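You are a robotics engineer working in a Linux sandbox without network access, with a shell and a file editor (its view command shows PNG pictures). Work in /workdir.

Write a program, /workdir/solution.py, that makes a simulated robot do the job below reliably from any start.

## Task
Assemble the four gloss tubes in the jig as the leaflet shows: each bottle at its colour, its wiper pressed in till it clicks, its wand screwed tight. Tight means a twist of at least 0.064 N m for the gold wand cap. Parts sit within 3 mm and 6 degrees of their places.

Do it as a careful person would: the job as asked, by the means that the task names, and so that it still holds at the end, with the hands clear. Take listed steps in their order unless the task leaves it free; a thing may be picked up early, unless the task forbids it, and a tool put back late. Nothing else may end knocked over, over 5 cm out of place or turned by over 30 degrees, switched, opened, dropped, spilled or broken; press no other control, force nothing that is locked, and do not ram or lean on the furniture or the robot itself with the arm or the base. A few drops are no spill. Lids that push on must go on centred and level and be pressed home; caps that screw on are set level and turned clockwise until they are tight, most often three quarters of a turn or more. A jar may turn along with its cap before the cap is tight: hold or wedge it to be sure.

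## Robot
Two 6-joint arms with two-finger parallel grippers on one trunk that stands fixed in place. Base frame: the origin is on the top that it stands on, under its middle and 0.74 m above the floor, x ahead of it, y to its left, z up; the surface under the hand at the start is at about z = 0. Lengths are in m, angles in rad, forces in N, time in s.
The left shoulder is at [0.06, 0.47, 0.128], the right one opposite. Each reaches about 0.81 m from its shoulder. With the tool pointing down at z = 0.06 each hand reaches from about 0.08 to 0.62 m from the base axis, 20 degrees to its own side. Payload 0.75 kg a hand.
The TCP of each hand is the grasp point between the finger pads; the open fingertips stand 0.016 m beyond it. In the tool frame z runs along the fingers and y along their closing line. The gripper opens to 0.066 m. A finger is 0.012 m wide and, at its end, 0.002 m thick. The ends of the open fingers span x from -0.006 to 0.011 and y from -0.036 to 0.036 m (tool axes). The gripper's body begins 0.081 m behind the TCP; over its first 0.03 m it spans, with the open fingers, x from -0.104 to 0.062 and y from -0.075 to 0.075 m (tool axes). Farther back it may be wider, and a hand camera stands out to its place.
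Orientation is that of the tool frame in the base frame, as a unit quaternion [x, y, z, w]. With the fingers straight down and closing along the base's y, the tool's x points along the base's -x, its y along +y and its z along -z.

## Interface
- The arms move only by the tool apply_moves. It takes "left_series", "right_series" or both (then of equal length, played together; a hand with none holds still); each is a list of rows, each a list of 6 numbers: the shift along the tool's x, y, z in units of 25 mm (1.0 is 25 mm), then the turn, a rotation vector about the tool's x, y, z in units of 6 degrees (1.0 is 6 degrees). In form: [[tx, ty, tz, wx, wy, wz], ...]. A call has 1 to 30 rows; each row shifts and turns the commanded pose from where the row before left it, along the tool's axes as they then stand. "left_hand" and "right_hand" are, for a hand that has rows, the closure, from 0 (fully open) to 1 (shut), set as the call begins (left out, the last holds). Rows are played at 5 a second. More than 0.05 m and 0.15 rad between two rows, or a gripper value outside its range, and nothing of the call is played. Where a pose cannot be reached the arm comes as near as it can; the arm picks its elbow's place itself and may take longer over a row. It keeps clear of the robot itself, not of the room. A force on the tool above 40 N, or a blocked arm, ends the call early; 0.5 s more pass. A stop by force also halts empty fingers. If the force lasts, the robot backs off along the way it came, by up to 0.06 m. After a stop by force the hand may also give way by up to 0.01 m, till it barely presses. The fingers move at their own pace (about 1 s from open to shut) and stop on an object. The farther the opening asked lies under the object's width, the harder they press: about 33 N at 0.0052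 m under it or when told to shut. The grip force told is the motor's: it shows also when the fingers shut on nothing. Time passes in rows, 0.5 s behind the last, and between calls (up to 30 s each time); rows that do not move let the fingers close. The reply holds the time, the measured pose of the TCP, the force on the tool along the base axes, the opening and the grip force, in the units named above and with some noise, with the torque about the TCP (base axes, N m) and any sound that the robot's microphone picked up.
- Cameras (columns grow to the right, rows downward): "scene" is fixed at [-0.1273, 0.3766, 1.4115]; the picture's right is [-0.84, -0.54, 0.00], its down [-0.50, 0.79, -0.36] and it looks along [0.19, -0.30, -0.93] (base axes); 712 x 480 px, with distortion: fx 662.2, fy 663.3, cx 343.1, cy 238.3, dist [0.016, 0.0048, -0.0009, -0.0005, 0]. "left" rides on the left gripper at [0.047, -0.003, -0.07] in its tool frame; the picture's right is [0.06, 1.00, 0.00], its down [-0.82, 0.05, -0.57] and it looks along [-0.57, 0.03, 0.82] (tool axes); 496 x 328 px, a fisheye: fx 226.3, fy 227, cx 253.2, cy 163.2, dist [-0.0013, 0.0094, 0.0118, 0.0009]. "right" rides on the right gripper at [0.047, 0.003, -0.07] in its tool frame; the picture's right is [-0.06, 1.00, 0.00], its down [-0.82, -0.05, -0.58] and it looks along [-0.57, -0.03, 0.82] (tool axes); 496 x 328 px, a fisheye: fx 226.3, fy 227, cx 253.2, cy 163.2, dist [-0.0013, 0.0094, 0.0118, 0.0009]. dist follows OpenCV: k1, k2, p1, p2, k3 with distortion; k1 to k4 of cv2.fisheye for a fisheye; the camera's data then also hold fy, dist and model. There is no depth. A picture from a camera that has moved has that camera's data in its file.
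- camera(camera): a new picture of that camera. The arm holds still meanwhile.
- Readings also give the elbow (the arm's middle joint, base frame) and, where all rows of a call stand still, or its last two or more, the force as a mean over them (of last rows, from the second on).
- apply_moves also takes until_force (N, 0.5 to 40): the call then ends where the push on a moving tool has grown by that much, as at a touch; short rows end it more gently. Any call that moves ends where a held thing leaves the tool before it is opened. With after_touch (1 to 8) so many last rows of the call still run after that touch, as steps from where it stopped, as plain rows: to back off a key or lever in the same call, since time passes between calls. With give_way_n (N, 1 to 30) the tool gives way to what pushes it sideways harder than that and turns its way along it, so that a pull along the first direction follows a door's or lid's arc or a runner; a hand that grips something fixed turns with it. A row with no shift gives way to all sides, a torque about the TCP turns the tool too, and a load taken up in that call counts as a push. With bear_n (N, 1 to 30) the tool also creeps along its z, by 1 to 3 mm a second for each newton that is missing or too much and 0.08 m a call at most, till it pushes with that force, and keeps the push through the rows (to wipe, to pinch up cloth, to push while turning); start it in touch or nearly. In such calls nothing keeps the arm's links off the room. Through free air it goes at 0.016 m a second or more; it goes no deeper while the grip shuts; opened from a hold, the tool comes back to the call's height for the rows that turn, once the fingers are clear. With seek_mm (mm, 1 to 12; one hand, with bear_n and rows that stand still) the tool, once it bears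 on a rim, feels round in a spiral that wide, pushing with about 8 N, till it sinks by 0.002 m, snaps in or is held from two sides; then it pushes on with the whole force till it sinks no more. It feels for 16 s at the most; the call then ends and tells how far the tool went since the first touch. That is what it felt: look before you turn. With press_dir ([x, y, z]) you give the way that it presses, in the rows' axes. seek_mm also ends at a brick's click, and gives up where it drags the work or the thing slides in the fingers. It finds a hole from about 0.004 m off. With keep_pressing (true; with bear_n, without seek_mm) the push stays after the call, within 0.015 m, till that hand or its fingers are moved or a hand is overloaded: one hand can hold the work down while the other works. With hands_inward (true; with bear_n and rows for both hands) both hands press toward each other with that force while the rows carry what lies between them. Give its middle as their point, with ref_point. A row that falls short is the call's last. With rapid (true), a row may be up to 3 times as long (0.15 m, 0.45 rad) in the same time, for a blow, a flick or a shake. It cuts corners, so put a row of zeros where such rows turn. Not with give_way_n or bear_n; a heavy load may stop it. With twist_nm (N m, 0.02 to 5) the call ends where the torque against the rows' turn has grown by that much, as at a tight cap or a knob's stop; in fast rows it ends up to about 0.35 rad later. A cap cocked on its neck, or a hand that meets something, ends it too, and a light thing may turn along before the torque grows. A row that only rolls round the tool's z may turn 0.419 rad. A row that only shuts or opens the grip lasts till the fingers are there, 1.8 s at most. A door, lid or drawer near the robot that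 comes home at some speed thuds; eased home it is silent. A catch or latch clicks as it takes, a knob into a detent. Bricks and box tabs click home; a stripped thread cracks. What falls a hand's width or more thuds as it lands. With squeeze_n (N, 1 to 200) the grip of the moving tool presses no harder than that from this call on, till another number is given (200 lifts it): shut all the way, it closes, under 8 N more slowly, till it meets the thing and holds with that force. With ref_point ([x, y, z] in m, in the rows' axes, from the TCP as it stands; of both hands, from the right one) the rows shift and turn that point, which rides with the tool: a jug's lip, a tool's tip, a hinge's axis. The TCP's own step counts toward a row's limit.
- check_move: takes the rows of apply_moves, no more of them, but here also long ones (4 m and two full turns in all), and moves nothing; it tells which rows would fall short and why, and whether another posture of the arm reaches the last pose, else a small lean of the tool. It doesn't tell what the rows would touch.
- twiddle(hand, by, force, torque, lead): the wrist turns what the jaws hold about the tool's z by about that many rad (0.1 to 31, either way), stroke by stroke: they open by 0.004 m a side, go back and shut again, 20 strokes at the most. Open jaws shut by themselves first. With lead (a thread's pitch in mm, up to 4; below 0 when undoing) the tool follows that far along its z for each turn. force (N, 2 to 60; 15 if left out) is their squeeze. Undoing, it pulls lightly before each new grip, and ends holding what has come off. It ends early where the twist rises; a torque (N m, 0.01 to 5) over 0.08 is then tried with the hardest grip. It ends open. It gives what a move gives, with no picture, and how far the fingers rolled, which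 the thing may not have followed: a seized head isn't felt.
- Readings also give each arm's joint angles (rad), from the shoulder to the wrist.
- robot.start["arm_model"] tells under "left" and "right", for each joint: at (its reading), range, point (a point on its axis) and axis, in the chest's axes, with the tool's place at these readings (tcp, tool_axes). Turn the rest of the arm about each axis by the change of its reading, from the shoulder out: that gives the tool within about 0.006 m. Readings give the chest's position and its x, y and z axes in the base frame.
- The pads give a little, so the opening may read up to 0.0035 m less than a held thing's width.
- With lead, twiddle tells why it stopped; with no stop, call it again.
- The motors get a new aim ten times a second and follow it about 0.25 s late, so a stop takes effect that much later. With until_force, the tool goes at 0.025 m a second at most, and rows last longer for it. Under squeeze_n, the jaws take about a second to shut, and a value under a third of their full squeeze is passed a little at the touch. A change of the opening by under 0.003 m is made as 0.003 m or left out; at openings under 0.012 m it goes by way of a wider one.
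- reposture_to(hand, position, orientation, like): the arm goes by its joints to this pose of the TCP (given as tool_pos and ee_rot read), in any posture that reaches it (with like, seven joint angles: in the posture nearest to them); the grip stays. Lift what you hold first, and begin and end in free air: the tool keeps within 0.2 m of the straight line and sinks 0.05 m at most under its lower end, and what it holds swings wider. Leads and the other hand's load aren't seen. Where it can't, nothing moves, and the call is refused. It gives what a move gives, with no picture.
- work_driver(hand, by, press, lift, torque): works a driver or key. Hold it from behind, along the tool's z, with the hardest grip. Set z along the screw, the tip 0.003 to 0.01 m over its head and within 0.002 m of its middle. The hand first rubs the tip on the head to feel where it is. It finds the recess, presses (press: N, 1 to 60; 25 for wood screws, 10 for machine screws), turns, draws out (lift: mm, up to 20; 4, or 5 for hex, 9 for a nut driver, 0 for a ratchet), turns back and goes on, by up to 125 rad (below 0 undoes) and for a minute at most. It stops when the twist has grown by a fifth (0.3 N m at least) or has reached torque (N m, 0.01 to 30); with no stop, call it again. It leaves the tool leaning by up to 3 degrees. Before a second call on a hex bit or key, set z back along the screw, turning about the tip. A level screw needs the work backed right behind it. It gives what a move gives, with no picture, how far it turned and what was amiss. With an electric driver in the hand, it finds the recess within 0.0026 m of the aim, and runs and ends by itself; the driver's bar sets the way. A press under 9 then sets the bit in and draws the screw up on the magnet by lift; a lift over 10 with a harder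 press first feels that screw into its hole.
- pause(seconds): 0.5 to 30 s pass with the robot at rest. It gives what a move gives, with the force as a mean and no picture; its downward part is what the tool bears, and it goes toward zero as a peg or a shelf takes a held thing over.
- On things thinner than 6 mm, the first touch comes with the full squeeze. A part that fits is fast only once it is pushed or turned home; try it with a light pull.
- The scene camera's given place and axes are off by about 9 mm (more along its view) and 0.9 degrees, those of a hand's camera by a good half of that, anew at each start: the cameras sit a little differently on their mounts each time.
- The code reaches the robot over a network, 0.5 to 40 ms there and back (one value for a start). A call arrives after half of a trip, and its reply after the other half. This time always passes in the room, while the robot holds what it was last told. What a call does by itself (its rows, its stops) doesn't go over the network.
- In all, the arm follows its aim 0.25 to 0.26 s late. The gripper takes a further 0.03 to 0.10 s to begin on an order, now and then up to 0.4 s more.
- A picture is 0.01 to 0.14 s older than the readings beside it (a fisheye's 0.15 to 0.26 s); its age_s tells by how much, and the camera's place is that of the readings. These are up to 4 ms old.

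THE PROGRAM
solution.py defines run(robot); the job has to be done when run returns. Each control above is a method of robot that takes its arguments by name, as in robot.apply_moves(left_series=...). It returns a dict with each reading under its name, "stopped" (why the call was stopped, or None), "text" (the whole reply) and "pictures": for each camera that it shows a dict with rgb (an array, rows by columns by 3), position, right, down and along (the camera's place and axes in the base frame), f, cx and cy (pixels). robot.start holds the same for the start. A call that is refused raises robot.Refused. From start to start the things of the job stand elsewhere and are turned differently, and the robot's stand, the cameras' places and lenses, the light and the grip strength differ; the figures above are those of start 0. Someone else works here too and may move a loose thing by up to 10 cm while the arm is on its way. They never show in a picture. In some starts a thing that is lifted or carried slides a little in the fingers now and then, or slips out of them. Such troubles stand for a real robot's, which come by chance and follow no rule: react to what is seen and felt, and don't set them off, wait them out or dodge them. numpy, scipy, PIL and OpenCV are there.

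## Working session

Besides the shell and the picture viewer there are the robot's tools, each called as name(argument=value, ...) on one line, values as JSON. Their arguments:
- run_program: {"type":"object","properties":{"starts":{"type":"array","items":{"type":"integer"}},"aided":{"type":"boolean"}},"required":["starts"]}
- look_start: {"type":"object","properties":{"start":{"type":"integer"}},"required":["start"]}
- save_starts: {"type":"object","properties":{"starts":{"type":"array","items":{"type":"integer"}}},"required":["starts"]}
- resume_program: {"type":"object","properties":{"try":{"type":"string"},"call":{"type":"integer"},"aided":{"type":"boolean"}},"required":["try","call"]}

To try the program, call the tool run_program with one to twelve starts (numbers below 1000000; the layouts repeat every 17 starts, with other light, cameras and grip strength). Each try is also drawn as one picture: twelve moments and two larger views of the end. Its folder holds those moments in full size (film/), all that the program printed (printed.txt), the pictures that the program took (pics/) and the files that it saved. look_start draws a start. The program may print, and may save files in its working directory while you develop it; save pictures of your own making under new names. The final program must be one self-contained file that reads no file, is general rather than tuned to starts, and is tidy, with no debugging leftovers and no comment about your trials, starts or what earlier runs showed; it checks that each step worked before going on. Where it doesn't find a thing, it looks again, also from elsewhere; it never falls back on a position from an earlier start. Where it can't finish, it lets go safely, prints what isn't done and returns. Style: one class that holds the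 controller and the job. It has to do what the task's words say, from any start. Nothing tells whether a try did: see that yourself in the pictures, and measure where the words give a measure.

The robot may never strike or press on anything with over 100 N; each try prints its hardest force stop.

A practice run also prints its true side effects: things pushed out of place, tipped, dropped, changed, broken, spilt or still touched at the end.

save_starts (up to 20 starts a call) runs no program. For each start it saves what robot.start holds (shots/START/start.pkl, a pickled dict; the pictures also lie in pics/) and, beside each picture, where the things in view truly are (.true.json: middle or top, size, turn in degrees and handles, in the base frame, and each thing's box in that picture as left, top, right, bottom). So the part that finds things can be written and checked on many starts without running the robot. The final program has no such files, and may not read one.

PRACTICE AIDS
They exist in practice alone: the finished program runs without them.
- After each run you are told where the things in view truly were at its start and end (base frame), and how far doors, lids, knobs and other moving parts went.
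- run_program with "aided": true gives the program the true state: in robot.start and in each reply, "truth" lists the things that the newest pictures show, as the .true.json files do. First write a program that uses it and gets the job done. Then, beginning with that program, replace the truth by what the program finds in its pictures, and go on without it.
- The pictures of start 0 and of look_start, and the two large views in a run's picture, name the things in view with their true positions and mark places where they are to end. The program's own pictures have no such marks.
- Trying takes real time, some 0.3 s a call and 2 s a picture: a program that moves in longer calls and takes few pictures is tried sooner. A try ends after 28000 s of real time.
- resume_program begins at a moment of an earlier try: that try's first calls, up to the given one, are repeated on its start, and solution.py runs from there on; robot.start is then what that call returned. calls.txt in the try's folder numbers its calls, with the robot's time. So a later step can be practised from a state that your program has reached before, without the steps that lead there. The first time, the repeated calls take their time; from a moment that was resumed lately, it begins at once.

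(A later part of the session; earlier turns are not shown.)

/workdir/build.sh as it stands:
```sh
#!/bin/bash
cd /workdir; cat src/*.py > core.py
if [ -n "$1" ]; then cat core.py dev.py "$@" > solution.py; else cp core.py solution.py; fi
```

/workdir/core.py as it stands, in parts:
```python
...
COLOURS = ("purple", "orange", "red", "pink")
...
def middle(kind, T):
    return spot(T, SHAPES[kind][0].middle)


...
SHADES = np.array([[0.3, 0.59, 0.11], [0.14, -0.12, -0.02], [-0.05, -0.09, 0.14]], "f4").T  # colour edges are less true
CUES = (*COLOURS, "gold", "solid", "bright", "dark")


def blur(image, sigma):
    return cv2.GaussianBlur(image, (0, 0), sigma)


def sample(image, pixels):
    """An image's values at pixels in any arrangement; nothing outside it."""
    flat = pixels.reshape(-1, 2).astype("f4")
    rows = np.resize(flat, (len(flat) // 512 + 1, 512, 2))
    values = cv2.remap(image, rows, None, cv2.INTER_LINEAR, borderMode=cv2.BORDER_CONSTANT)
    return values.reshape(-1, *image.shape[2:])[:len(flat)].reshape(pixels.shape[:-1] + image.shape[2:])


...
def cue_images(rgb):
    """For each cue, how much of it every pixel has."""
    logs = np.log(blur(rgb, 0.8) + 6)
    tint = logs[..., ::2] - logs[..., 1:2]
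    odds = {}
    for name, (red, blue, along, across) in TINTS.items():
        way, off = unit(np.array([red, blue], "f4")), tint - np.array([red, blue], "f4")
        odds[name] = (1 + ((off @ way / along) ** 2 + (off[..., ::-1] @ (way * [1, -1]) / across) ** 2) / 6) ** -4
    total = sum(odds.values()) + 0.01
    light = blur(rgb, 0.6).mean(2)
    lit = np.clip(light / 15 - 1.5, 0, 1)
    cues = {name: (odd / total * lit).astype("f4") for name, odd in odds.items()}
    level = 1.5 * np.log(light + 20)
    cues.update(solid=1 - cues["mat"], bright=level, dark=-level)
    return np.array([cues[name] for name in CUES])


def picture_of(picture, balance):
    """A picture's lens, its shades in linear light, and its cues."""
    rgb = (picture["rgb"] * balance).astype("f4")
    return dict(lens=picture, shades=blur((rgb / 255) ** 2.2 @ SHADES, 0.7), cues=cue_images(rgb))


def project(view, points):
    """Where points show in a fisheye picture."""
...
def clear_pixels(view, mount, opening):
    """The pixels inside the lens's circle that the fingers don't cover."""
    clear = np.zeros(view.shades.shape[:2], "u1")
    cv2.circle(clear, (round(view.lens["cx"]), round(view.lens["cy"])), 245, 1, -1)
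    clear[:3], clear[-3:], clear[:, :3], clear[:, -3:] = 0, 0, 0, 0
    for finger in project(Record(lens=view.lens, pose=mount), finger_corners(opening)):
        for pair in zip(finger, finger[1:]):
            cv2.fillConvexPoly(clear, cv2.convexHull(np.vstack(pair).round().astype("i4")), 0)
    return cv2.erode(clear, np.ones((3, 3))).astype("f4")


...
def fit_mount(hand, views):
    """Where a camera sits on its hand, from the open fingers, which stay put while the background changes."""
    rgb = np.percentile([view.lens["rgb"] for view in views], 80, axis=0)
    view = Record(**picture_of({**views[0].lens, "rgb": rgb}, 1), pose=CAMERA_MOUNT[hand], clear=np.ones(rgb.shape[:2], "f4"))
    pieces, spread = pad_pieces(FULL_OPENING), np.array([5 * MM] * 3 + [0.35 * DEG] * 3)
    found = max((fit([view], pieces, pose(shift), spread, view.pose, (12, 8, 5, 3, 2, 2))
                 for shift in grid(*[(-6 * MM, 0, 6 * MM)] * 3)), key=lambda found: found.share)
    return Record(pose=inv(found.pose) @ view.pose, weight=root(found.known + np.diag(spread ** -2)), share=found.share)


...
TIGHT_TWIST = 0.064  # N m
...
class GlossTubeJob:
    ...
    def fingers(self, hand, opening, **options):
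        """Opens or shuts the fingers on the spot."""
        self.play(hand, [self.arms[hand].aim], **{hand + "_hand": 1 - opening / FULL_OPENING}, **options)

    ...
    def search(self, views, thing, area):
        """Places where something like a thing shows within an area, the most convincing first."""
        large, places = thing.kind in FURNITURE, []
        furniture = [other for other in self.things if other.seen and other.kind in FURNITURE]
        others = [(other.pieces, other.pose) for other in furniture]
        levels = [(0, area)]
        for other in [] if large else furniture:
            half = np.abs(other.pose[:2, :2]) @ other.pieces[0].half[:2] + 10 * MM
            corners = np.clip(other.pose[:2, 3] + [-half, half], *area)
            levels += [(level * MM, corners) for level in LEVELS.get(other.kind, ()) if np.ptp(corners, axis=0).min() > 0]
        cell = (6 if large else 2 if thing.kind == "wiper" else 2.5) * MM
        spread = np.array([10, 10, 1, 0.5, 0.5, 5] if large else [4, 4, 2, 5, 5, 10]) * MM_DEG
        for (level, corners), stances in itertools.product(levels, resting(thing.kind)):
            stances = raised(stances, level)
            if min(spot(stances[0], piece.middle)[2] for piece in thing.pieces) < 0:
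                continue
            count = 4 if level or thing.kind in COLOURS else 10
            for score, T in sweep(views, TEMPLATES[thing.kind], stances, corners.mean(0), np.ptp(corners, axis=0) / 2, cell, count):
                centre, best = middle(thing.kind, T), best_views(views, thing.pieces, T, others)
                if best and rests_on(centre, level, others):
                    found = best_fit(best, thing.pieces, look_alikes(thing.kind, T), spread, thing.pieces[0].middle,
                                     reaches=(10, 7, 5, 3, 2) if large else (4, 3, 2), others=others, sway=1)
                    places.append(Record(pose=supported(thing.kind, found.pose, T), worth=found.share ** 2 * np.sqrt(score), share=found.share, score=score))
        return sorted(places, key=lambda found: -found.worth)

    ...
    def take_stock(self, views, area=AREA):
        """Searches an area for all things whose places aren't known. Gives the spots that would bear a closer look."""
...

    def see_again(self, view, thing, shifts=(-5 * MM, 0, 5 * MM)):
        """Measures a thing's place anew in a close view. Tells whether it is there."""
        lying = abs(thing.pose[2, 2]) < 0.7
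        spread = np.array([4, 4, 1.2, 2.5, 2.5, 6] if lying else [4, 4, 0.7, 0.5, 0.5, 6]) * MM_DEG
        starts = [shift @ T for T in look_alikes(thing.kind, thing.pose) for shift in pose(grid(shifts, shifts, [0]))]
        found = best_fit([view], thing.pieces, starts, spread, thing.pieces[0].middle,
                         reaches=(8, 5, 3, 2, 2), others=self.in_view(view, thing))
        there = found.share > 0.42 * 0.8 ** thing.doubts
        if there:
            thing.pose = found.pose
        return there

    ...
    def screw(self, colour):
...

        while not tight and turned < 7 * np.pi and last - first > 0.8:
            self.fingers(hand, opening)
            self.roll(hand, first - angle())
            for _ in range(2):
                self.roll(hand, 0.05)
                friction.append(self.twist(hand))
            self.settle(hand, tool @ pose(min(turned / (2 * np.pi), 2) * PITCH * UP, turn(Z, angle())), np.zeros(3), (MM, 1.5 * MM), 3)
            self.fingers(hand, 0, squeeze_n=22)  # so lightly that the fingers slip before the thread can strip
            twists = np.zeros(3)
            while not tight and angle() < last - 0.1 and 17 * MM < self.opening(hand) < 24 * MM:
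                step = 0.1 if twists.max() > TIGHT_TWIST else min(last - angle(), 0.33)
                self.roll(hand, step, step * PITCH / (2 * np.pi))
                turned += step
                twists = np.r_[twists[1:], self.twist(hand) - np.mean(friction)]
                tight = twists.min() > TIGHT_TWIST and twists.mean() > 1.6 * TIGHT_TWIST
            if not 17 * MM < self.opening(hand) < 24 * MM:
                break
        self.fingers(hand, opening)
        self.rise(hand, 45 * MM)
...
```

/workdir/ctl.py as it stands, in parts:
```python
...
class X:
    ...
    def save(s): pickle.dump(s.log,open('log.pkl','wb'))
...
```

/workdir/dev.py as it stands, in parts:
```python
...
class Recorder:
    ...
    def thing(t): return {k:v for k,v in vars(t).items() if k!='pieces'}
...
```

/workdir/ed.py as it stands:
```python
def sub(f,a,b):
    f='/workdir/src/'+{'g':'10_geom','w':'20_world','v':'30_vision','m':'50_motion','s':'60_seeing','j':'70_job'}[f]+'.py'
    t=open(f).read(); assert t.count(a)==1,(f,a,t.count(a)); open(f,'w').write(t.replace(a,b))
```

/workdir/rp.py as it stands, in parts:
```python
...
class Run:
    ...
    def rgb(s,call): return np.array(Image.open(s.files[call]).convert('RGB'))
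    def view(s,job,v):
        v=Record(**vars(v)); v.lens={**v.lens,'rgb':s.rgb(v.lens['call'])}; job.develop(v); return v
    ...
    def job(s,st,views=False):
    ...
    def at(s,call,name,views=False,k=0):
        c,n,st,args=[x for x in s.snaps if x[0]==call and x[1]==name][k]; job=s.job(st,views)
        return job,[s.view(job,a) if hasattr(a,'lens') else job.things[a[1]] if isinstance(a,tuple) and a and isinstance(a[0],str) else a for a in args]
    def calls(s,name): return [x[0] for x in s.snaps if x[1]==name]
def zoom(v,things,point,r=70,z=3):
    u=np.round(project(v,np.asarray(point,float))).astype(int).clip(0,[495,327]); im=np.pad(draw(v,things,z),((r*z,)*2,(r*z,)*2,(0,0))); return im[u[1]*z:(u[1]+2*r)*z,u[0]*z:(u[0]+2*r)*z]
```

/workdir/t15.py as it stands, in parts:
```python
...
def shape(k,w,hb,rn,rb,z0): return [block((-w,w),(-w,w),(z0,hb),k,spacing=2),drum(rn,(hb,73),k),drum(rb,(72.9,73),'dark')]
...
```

```bash
cd /workdir && cat vz.py util.py | head -70; cat > w1.py <<'E'
from rp import *
ims=[]
for run,call in (('013_start12',155),('013_start12',160),('013_start13',156),('013_start5',167)):
    R=Run(run); job,a=R.at(call,'see_again'); v,t=a[:2]
    job.see_again(v,t)
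    c=middle(t.kind,t.pose)+[0,0,.03]
    ims.append(zoom(v,[],c,60,3)); ims.append(zoom(v,[(t.pieces,t.pose)],c,60,3))
    u=np.round(project(v,c)).astype(int); cue=np.pad(v.cues[CUES.index('red')],60)[u[1]:u[1]+120,u[0]:u[0]+120]
    ims.append(cv2.resize(np.dstack([cue*255]*3).astype('u1'),None,fx=3,fy=3))
Image.fromarray(np.vstack([np.hstack(ims[i::3]) for i in range(3)])).save('viz/w1.png')
E
OMP_NUM_THREADS=1 python w1.py
```

```text
import numpy as np, cv2, importlib, data, util
from core import *
np.set_printoptions(precision=2,suppress=True,linewidth=200)
def draw(view,things,z=2,box=None):
    im=cv2.resize(np.clip(view.lens['rgb']*(0.6+0.4*view.clear[...,None]),0,255).astype('u1'),None,fx=z,fy=z,interpolation=cv2.INTER_CUBIC)
    for pieces,T in things:
        for u in outline(view,pieces,T)[1]: cv2.circle(im,tuple(np.round(((u+.5)*z-.5)*8).astype(int).tolist()),6,(255,255,0),-1,cv2.LINE_AA,3)
    return im
def rq(h,r): return inverse(h,pose(r[h+'_tool_pos'],Rotation.from_quat(r[h+'_ee_rot']).as_matrix()))
def pq(h,p): return inverse(h,pose(p['position'],Rotation.from_matrix(np.array([p['right'],p['down'],p['along']]).T).as_matrix())@inv(CAMERA_MOUNT[h]))
import pickle
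def calibrated(s,truthjig=True):
    from t6 import root
    C=pickle.load(open(f'viz/cal{s}.pkl','rb')); st,V,T=data.load(s); Jt=[t for t in T if 'jig' in t['name']][0]; J=pose([*Jt['centre'][:2],0]); views=[]
    A,_=pickle.load(open(f'viz/bun{s}.pkl','rb'))
    for h in SIDE:
        M,ff,b,L=C[h]; O=[(q,P,f,root(inv(inv(f.known+np.eye(6))+np.diag(np.array([.3*MM]*3+[.06*DEG]*3)**2)))) for q,P,f in L if f and f.share>.7 and f.shown>100]
        def res(x):
            r=[]
            for q,P,f,W in O:
                T=P@inv(forward(h,q+x[:6])@M@pose(x[6:9],rot(x[9:12])))@J; r.append(W@np.r_[T[:3,3]-f.pose[:3,3],rotvec(T[:3,:3]@f.pose[:3,:3].T)])
            return np.concatenate(r+[x[:6]/np.array([.02,.02,.02,.06,.03,.06]),root(ff.known+np.diag(np.array([5*MM]*3+[.35*DEG]*3)**-2))@x[6:12]])
        if truthjig: x=least_squares(res,np.zeros(12),x_scale=.01,loss='soft_l1').x; off,M=x[:6],M@pose(x[6:9],rot(x[9:12]))
        else: off,M=A[h]
        for (hh,p,r,t) in [v for v in V if v[0]==h]:
            v=Record(**picture_of(p,b)); v.pose=forward(h,rq(h,r)+off)@M; v.clear=clear_pixels(v,M,.066); v.hand=h; views.append(v)
    return views,T
def tpose(T,key):
    t=[t for t in T if key in t['name']][0]; return pose([*t['centre'][:2],0],turn(Z,(t['yaw']+90)*DEG))
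CAL3={'left':([-.0042,-.0059,.0071,.027,-.0139,-.0619],[4.2,1.2,-3.5]),'right':([.0203,.0043,-.0076,-.0492,0,-.0723],[5.6,-2.2,-5.7])}
def old_views(run):
    P=util.pics(run,('left','right')); out=[]
    bal={h:MAT_COLOUR/mat_colour([p for p in P if p['name']==h]) for h in {p['name'] for p in P}}
    for p in P:
        h=p['name']; v=Record(**picture_of(p,bal[h])); M=pose(np.array(CAL3[h][1])*MM)@CAMERA_MOUNT[h]; v.tool=forward(h,rq(h,p['read'])+CAL3[h][0]); v.pose=v.tool@M; v.clear=clear_pixels(v,M,p['read'][h+'_grip_width']); v.truth=p['truth']; out.append(v)
    return out
def crop(v,k,T,r=45,z=4,pieces=None):
    u=np.round(project(v,middle(k,T))).astype(int).clip(0,[495,327]); im=np.pad(draw(v,[(pieces or SHAPES[k],T)],z),((r*z,)*2,(r*z,)*2,(0,0))); return im[u[1]*z:(u[1]+2*r)*z,u[0]*z:(u[0]+2*r)*z]
import pickle,numpy as np
from PIL import Image,ImageDraw
def pics(run,cam=None):
    log=pickle.load(open(f'/workdir/runs/{run}/log.pkl','rb')); out=[]; last=log[0][2]
    for e in log[1:]:
        n,kw,r=e[:3]
        if n=='camera':
            if cam is None or kw['camera'] in cam: p=r['pictures'][kw['camera']]; p['name']=kw['camera']; p['read']=last; p['truth']=r.get('truth'); out.append(p)
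        elif 'left_tool_pos' in r: last=r
    return out
def sheet(ims,path,cols=4,z=1,box=None):
    ims=[Image.fromarray(i) if isinstance(i,np.ndarray) else i for i in ims]
    if box: ims=[i.crop(box) for i in ims]
    w,h=int(ims[0].size[0]*z),int(ims[0].size[1]*z); W=Image.new('RGB',(w*cols,h*((len(ims)+cols-1)//cols)))
    for k,i in enumerate(ims):
        i=i.resize((w,h),Image.BICUBIC); ImageDraw.Draw(i).text((3,3),str(k),fill='yellow'); W.paste(i,((k%cols)*w,(k//cols)*h))
    W.save(path)
```

View /workdir/viz/w1.png

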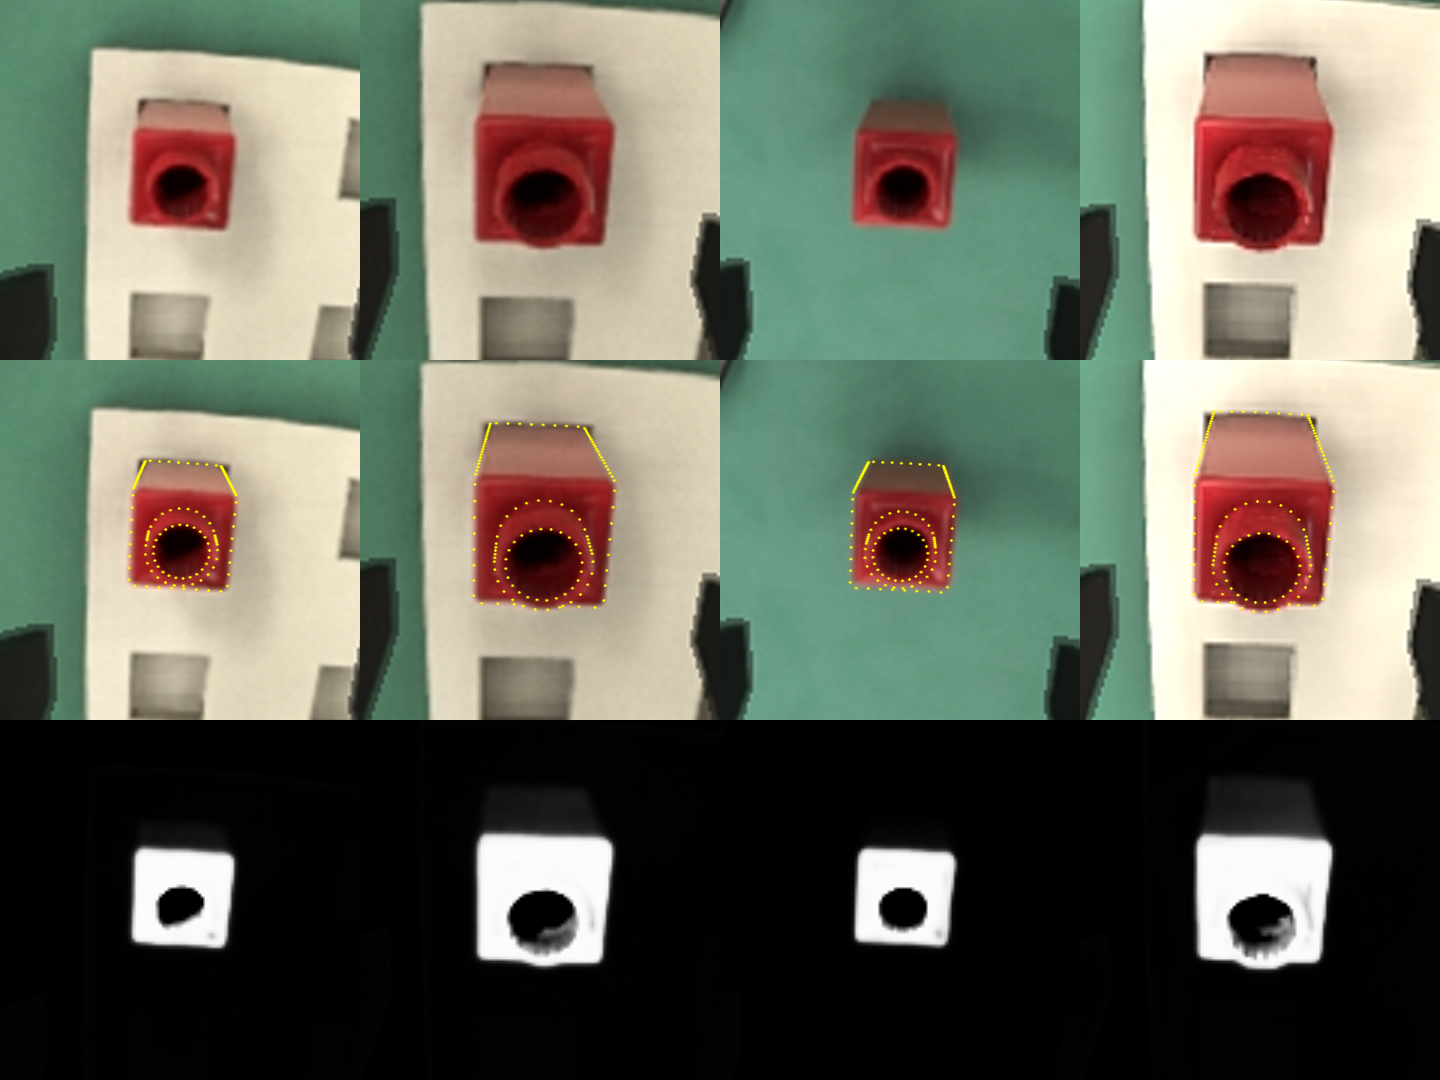

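```bash
cd /workdir && cat ed.py; cat > w2.py <<'E'
import resource,time
from rp import *
R=Run('013_start12'); t=time.process_time(); print('base',resource.getrusage(0).ru_maxrss//1024)
job,a=R.at(94,'take_stock',views=True); print('views',resource.getrusage(0).ru_maxrss//1024,time.process_time()-t)
job.take_stock(job.views); print('stock',resource.getrusage(0).ru_maxrss//1024,time.process_time()-t)
for t in job.things: print(t.kind,t.seen,None if t.pose is None else middle(t.kind,t.pose)*1e3)
E
./build.sh; OMP_NUM_THREADS=1 python w2.py
python - <<'E'
from ed import sub
sub('v','''CUES = (*COLOURS, "gold", "solid", "bright", "dark")
''','''CUES = (*COLOURS, "gold", "solid", "bright", "dark")
ONE = 64  # cues and masks are kept as bytes, in which this stands for 1
''')
sub('v','''    return values.reshape(-1, *image.shape[2:])[:len(flat)].reshape(pixels.shape[:-1] + image.shape[2:])
''','''    values = values.reshape(-1, *image.shape[2:])[:len(flat)].reshape(pixels.shape[:-1] + image.shape[2:])
    return values / np.float32(ONE) if image.dtype == "u1" else values
''')
sub('v','''    cues = {name: (odd / total * lit).astype("f4") for name, odd in odds.items()}
    level = 1.5 * np.log(light + 20)
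    cues.update(solid=1 - cues["mat"], bright=level, dark=-level)
    return np.array([cues[name] for name in CUES])
''','''    cues = {name: odd / total * lit for name, odd in odds.items()}
    level = 1.5 * np.log1p(light / 20)
    cues.update(solid=1 - cues["mat"], bright=level, dark=4 - level)
    return np.array([np.clip(cues[name] * ONE + 0.5, 0, 255).astype("u1") for name in CUES])
''')
sub('v','''(round(view.lens["cx"]), round(view.lens["cy"])), 245, 1, -1)''','''(round(view.lens["cx"]), round(view.lens["cy"])), 245, ONE, -1)''')
sub('v','''    return cv2.erode(clear, np.ones((3, 3))).astype("f4")''','''    return cv2.erode(clear, np.ones((3, 3)))''')
sub('v','''clear=np.ones(rgb.shape[:2], "f4"))''','''clear=np.full(rgb.shape[:2], ONE, "u1"))''')
sub('s','''there = found.share > 0.42 * 0.8 ** thing.doubts''','''there = found.share > (0.33 if thing.kind in COLOURS else 0.42) * 0.85 ** thing.doubts''')
sub('s',''', share=found.share, score=score))''','''))''')
sub('j','''self.fingers(hand, 0, squeeze_n=22)  # so lightly that the fingers slip before the thread can strip
            twists = np.zeros(3)''','''self.fingers(hand, 0, squeeze_n=22 + 4 * self.tries)  # the fingers slip before the thread can strip
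            twists = np.zeros(5)''')
sub('j','''step = 0.1 if twists.max() > TIGHT_TWIST else''','''step = 0.1 if twists[-2:].max() > TIGHT_TWIST else''')
E
sed -i 's/view.clear\[...,None\]/view.clear[...,None]\/ONE/' vz.py; ./build.sh;  OMP_NUM_THREADS=1 python w2.py
```

```text
def sub(f,a,b):
    f='/workdir/src/'+{'g':'10_geom','w':'20_world','v':'30_vision','m':'50_motion','s':'60_seeing','j':'70_job'}[f]+'.py'
    t=open(f).read(); assert t.count(a)==1,(f,a,t.count(a)); open(f,'w').write(t.replace(a,b))
base 144
views 412 3.523708452
stock 418 58.899313321
jig True [265.9  24.3  17. ]
rack True [ 287.5 -246.3    4. ]
board True [283.7 263.7   8. ]
leaflet True [526.8   5.6 132.5]
purple True [314.9 295.3  37. ]
orange True [142.4  72.9  31. ]
red True [251.8 295.3  37. ]
pink True [345.2 120.4  31. ]
wiper True [ 180.1 -277.9    5.7]
wand True [ 197.6 -138.7   11. ]
wiper True [ 236.1 -257.1   13.7]
wand True [ 326.9 -386.4   11. ]
wiper True [ 264.2 -336.7   13.7]
wand True [ 357.9 -285.9   11. ]
wiper True [ 277.5 -199.8   13.7]
wand True [ 301.  -110.9   11. ]
base 144
views 293 1.785023441
stock 295 44.691481299
jig True [265.9  24.3  17. ]
rack True [ 287.5 -246.3    4. ]
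board True [283.7 263.7   8. ]
leaflet True [526.8   5.6 132.5]
purple True [315.  295.3  37. ]
orange True [142.4  72.9  31. ]
red True [251.8 295.3  37. ]
pink True [345.2 120.4  31. ]
wiper True [ 180.1 -277.9    5.7]
wand True [ 197.6 -138.7   11. ]
wiper True [ 236.1 -257.1   13.7]
wand True [ 326.9 -386.4   11. ]
wiper True [ 264.2 -336.7   13.7]
wand True [ 301. -111.   11.]
wiper True [ 277.5 -199.8   13.7]
wand True [ 357.9 -285.9   11. ]
```

```bash
cd /workdir && python - <<'E'
from ed import sub
sub('v','''    values = values.reshape(-1, *image.shape[2:])[:len(flat)].reshape(pixels.shape[:-1] + image.shape[2:])
    return values / np.float32(ONE) if image.dtype == "u1" else values
''','''    return values.reshape(-1, *image.shape[2:])[:len(flat)].reshape(pixels.shape[:-1] + image.shape[2:]) / np.float32(ONE)
''')
sub('v','''ONE = 64  # cues and masks are kept as bytes, in which this stands for 1''','''ONE = 64  # images are kept as small integers, in which this stands for 1''')
sub('v','''    return dict(lens=picture, shades=blur((rgb / 255) ** 2.2 @ SHADES, 0.7), cues=cue_images(rgb))''',
'''    shades = blur(np.minimum(rgb / 255, 1.4) ** 2.2 @ SHADES, 0.7) * 240 * ONE
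    return dict(lens=picture, shades=shades.astype("i2"), cues=cue_images(rgb))''')
E
./build.sh;  OMP_NUM_THREADS=1 python w2.py; cat > w3.py <<'E'
from rp import *
R=Run('013_start5')
for name in ('see_again','see_in_hand'):
  for c in R.calls(name)[::4]:
    job,a=R.at(c,name); import core; F=[]; f0=core.fit
    def f(*x,**k): r=f0(*x,**k); F.append(r); return r
    core.fit=f; getattr(job,name)(*a); core.fit=f0
    print(c,name,round(max(x.share for x in F),2),end=' | ')
E
OMP_NUM_THREADS=1 python w3.py; echo; grep -E 'see_again|see_in_hand' runs/013_start5/dev.txt | awk '{for(i=1;i<=NF;i++) if($i=="sh") printf "%s:%s ", $1,$(i+1)}'
```

```text
base 144
views 262 2.4766315580000002
stock 265 43.651382768000005
jig True [265.9  24.3  17. ]
rack True [ 287.5 -246.3    4. ]
board True [283.7 263.7   8. ]
leaflet True [526.8   5.6 132.5]
purple True [314.9 295.3  37. ]
orange True [142.4  72.9  31. ]
red True [251.8 295.3  37. ]
pink True [345.2 120.5  31. ]
wiper True [ 180.1 -277.9    5.7]
wand True [ 197.6 -138.7   11. ]
wiper True [ 236.  -257.1   13.7]
wand True [ 326.9 -386.4   11. ]
wiper True [ 264.2 -336.7   13.7]
wand True [ 301. -111.   11.]
wiper True [ 277.5 -199.8   13.7]
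wand True [ 357.9 -285.9   11. ]
97 see_again 0.57 | 164 see_again 0.44 | 221 see_again 0.92 | 285 see_again 0.91 | 315 see_again 0.91 | 339 see_again 0.91 | 462 see_again 0.92 | 517 see_again 0.92 | 582 see_again 0.93 | 108 see_in_hand 0.75 | 174 see_in_hand 0.73 | 237 see_in_hand 0.36 | 298 see_in_hand 0.41 | 444 see_in_hand 0.58 | 505 see_in_hand 0.94 | 596 see_in_hand 0.9 | 
97:0.58/117 101:0.59/115 108:0.75/110 113:0.75/110 126:0.60/120 130:0.52/117 142:0.64/113 148:0.64/112 164:0.44/120 167:0.44/117 174:0.74/111 177:0.68/111 189:0.64/134 193:0.71/131 202:0.69/111 208:0.61/111 221:0.92/57 225:0.72/62 237:0.33/46 240:0.34/47 254:0.81/57 258:0.57/62 265:0.35/51 271:0.29/48 285:0.91/50 285:0.00/0 285:0.79/47 289:0.70/51 298:0.41/41 301:0.44/40 315:0.91/50 315:0.78/111 318:0.73/51 339:0.91/50 339:0.82/153 343:0.76/53 356:0.27/38 361:0.28/37 433:0.91/123 436:0.86/142 444:0.58/104 447:0.65/102 462:0.92/123 465:0.91/142 476:0.68/103 479:0.65/96 493:0.81/150 497:0.78/147 505:0.94/117 517:0.92/148 520:0.91/146 533:0.94/114 536:0.80/114 555:0.85/152 558:0.90/150 572:0.83/107 582:0.93/147 585:0.81/146 596:0.90/110 600:0.77/110 
```

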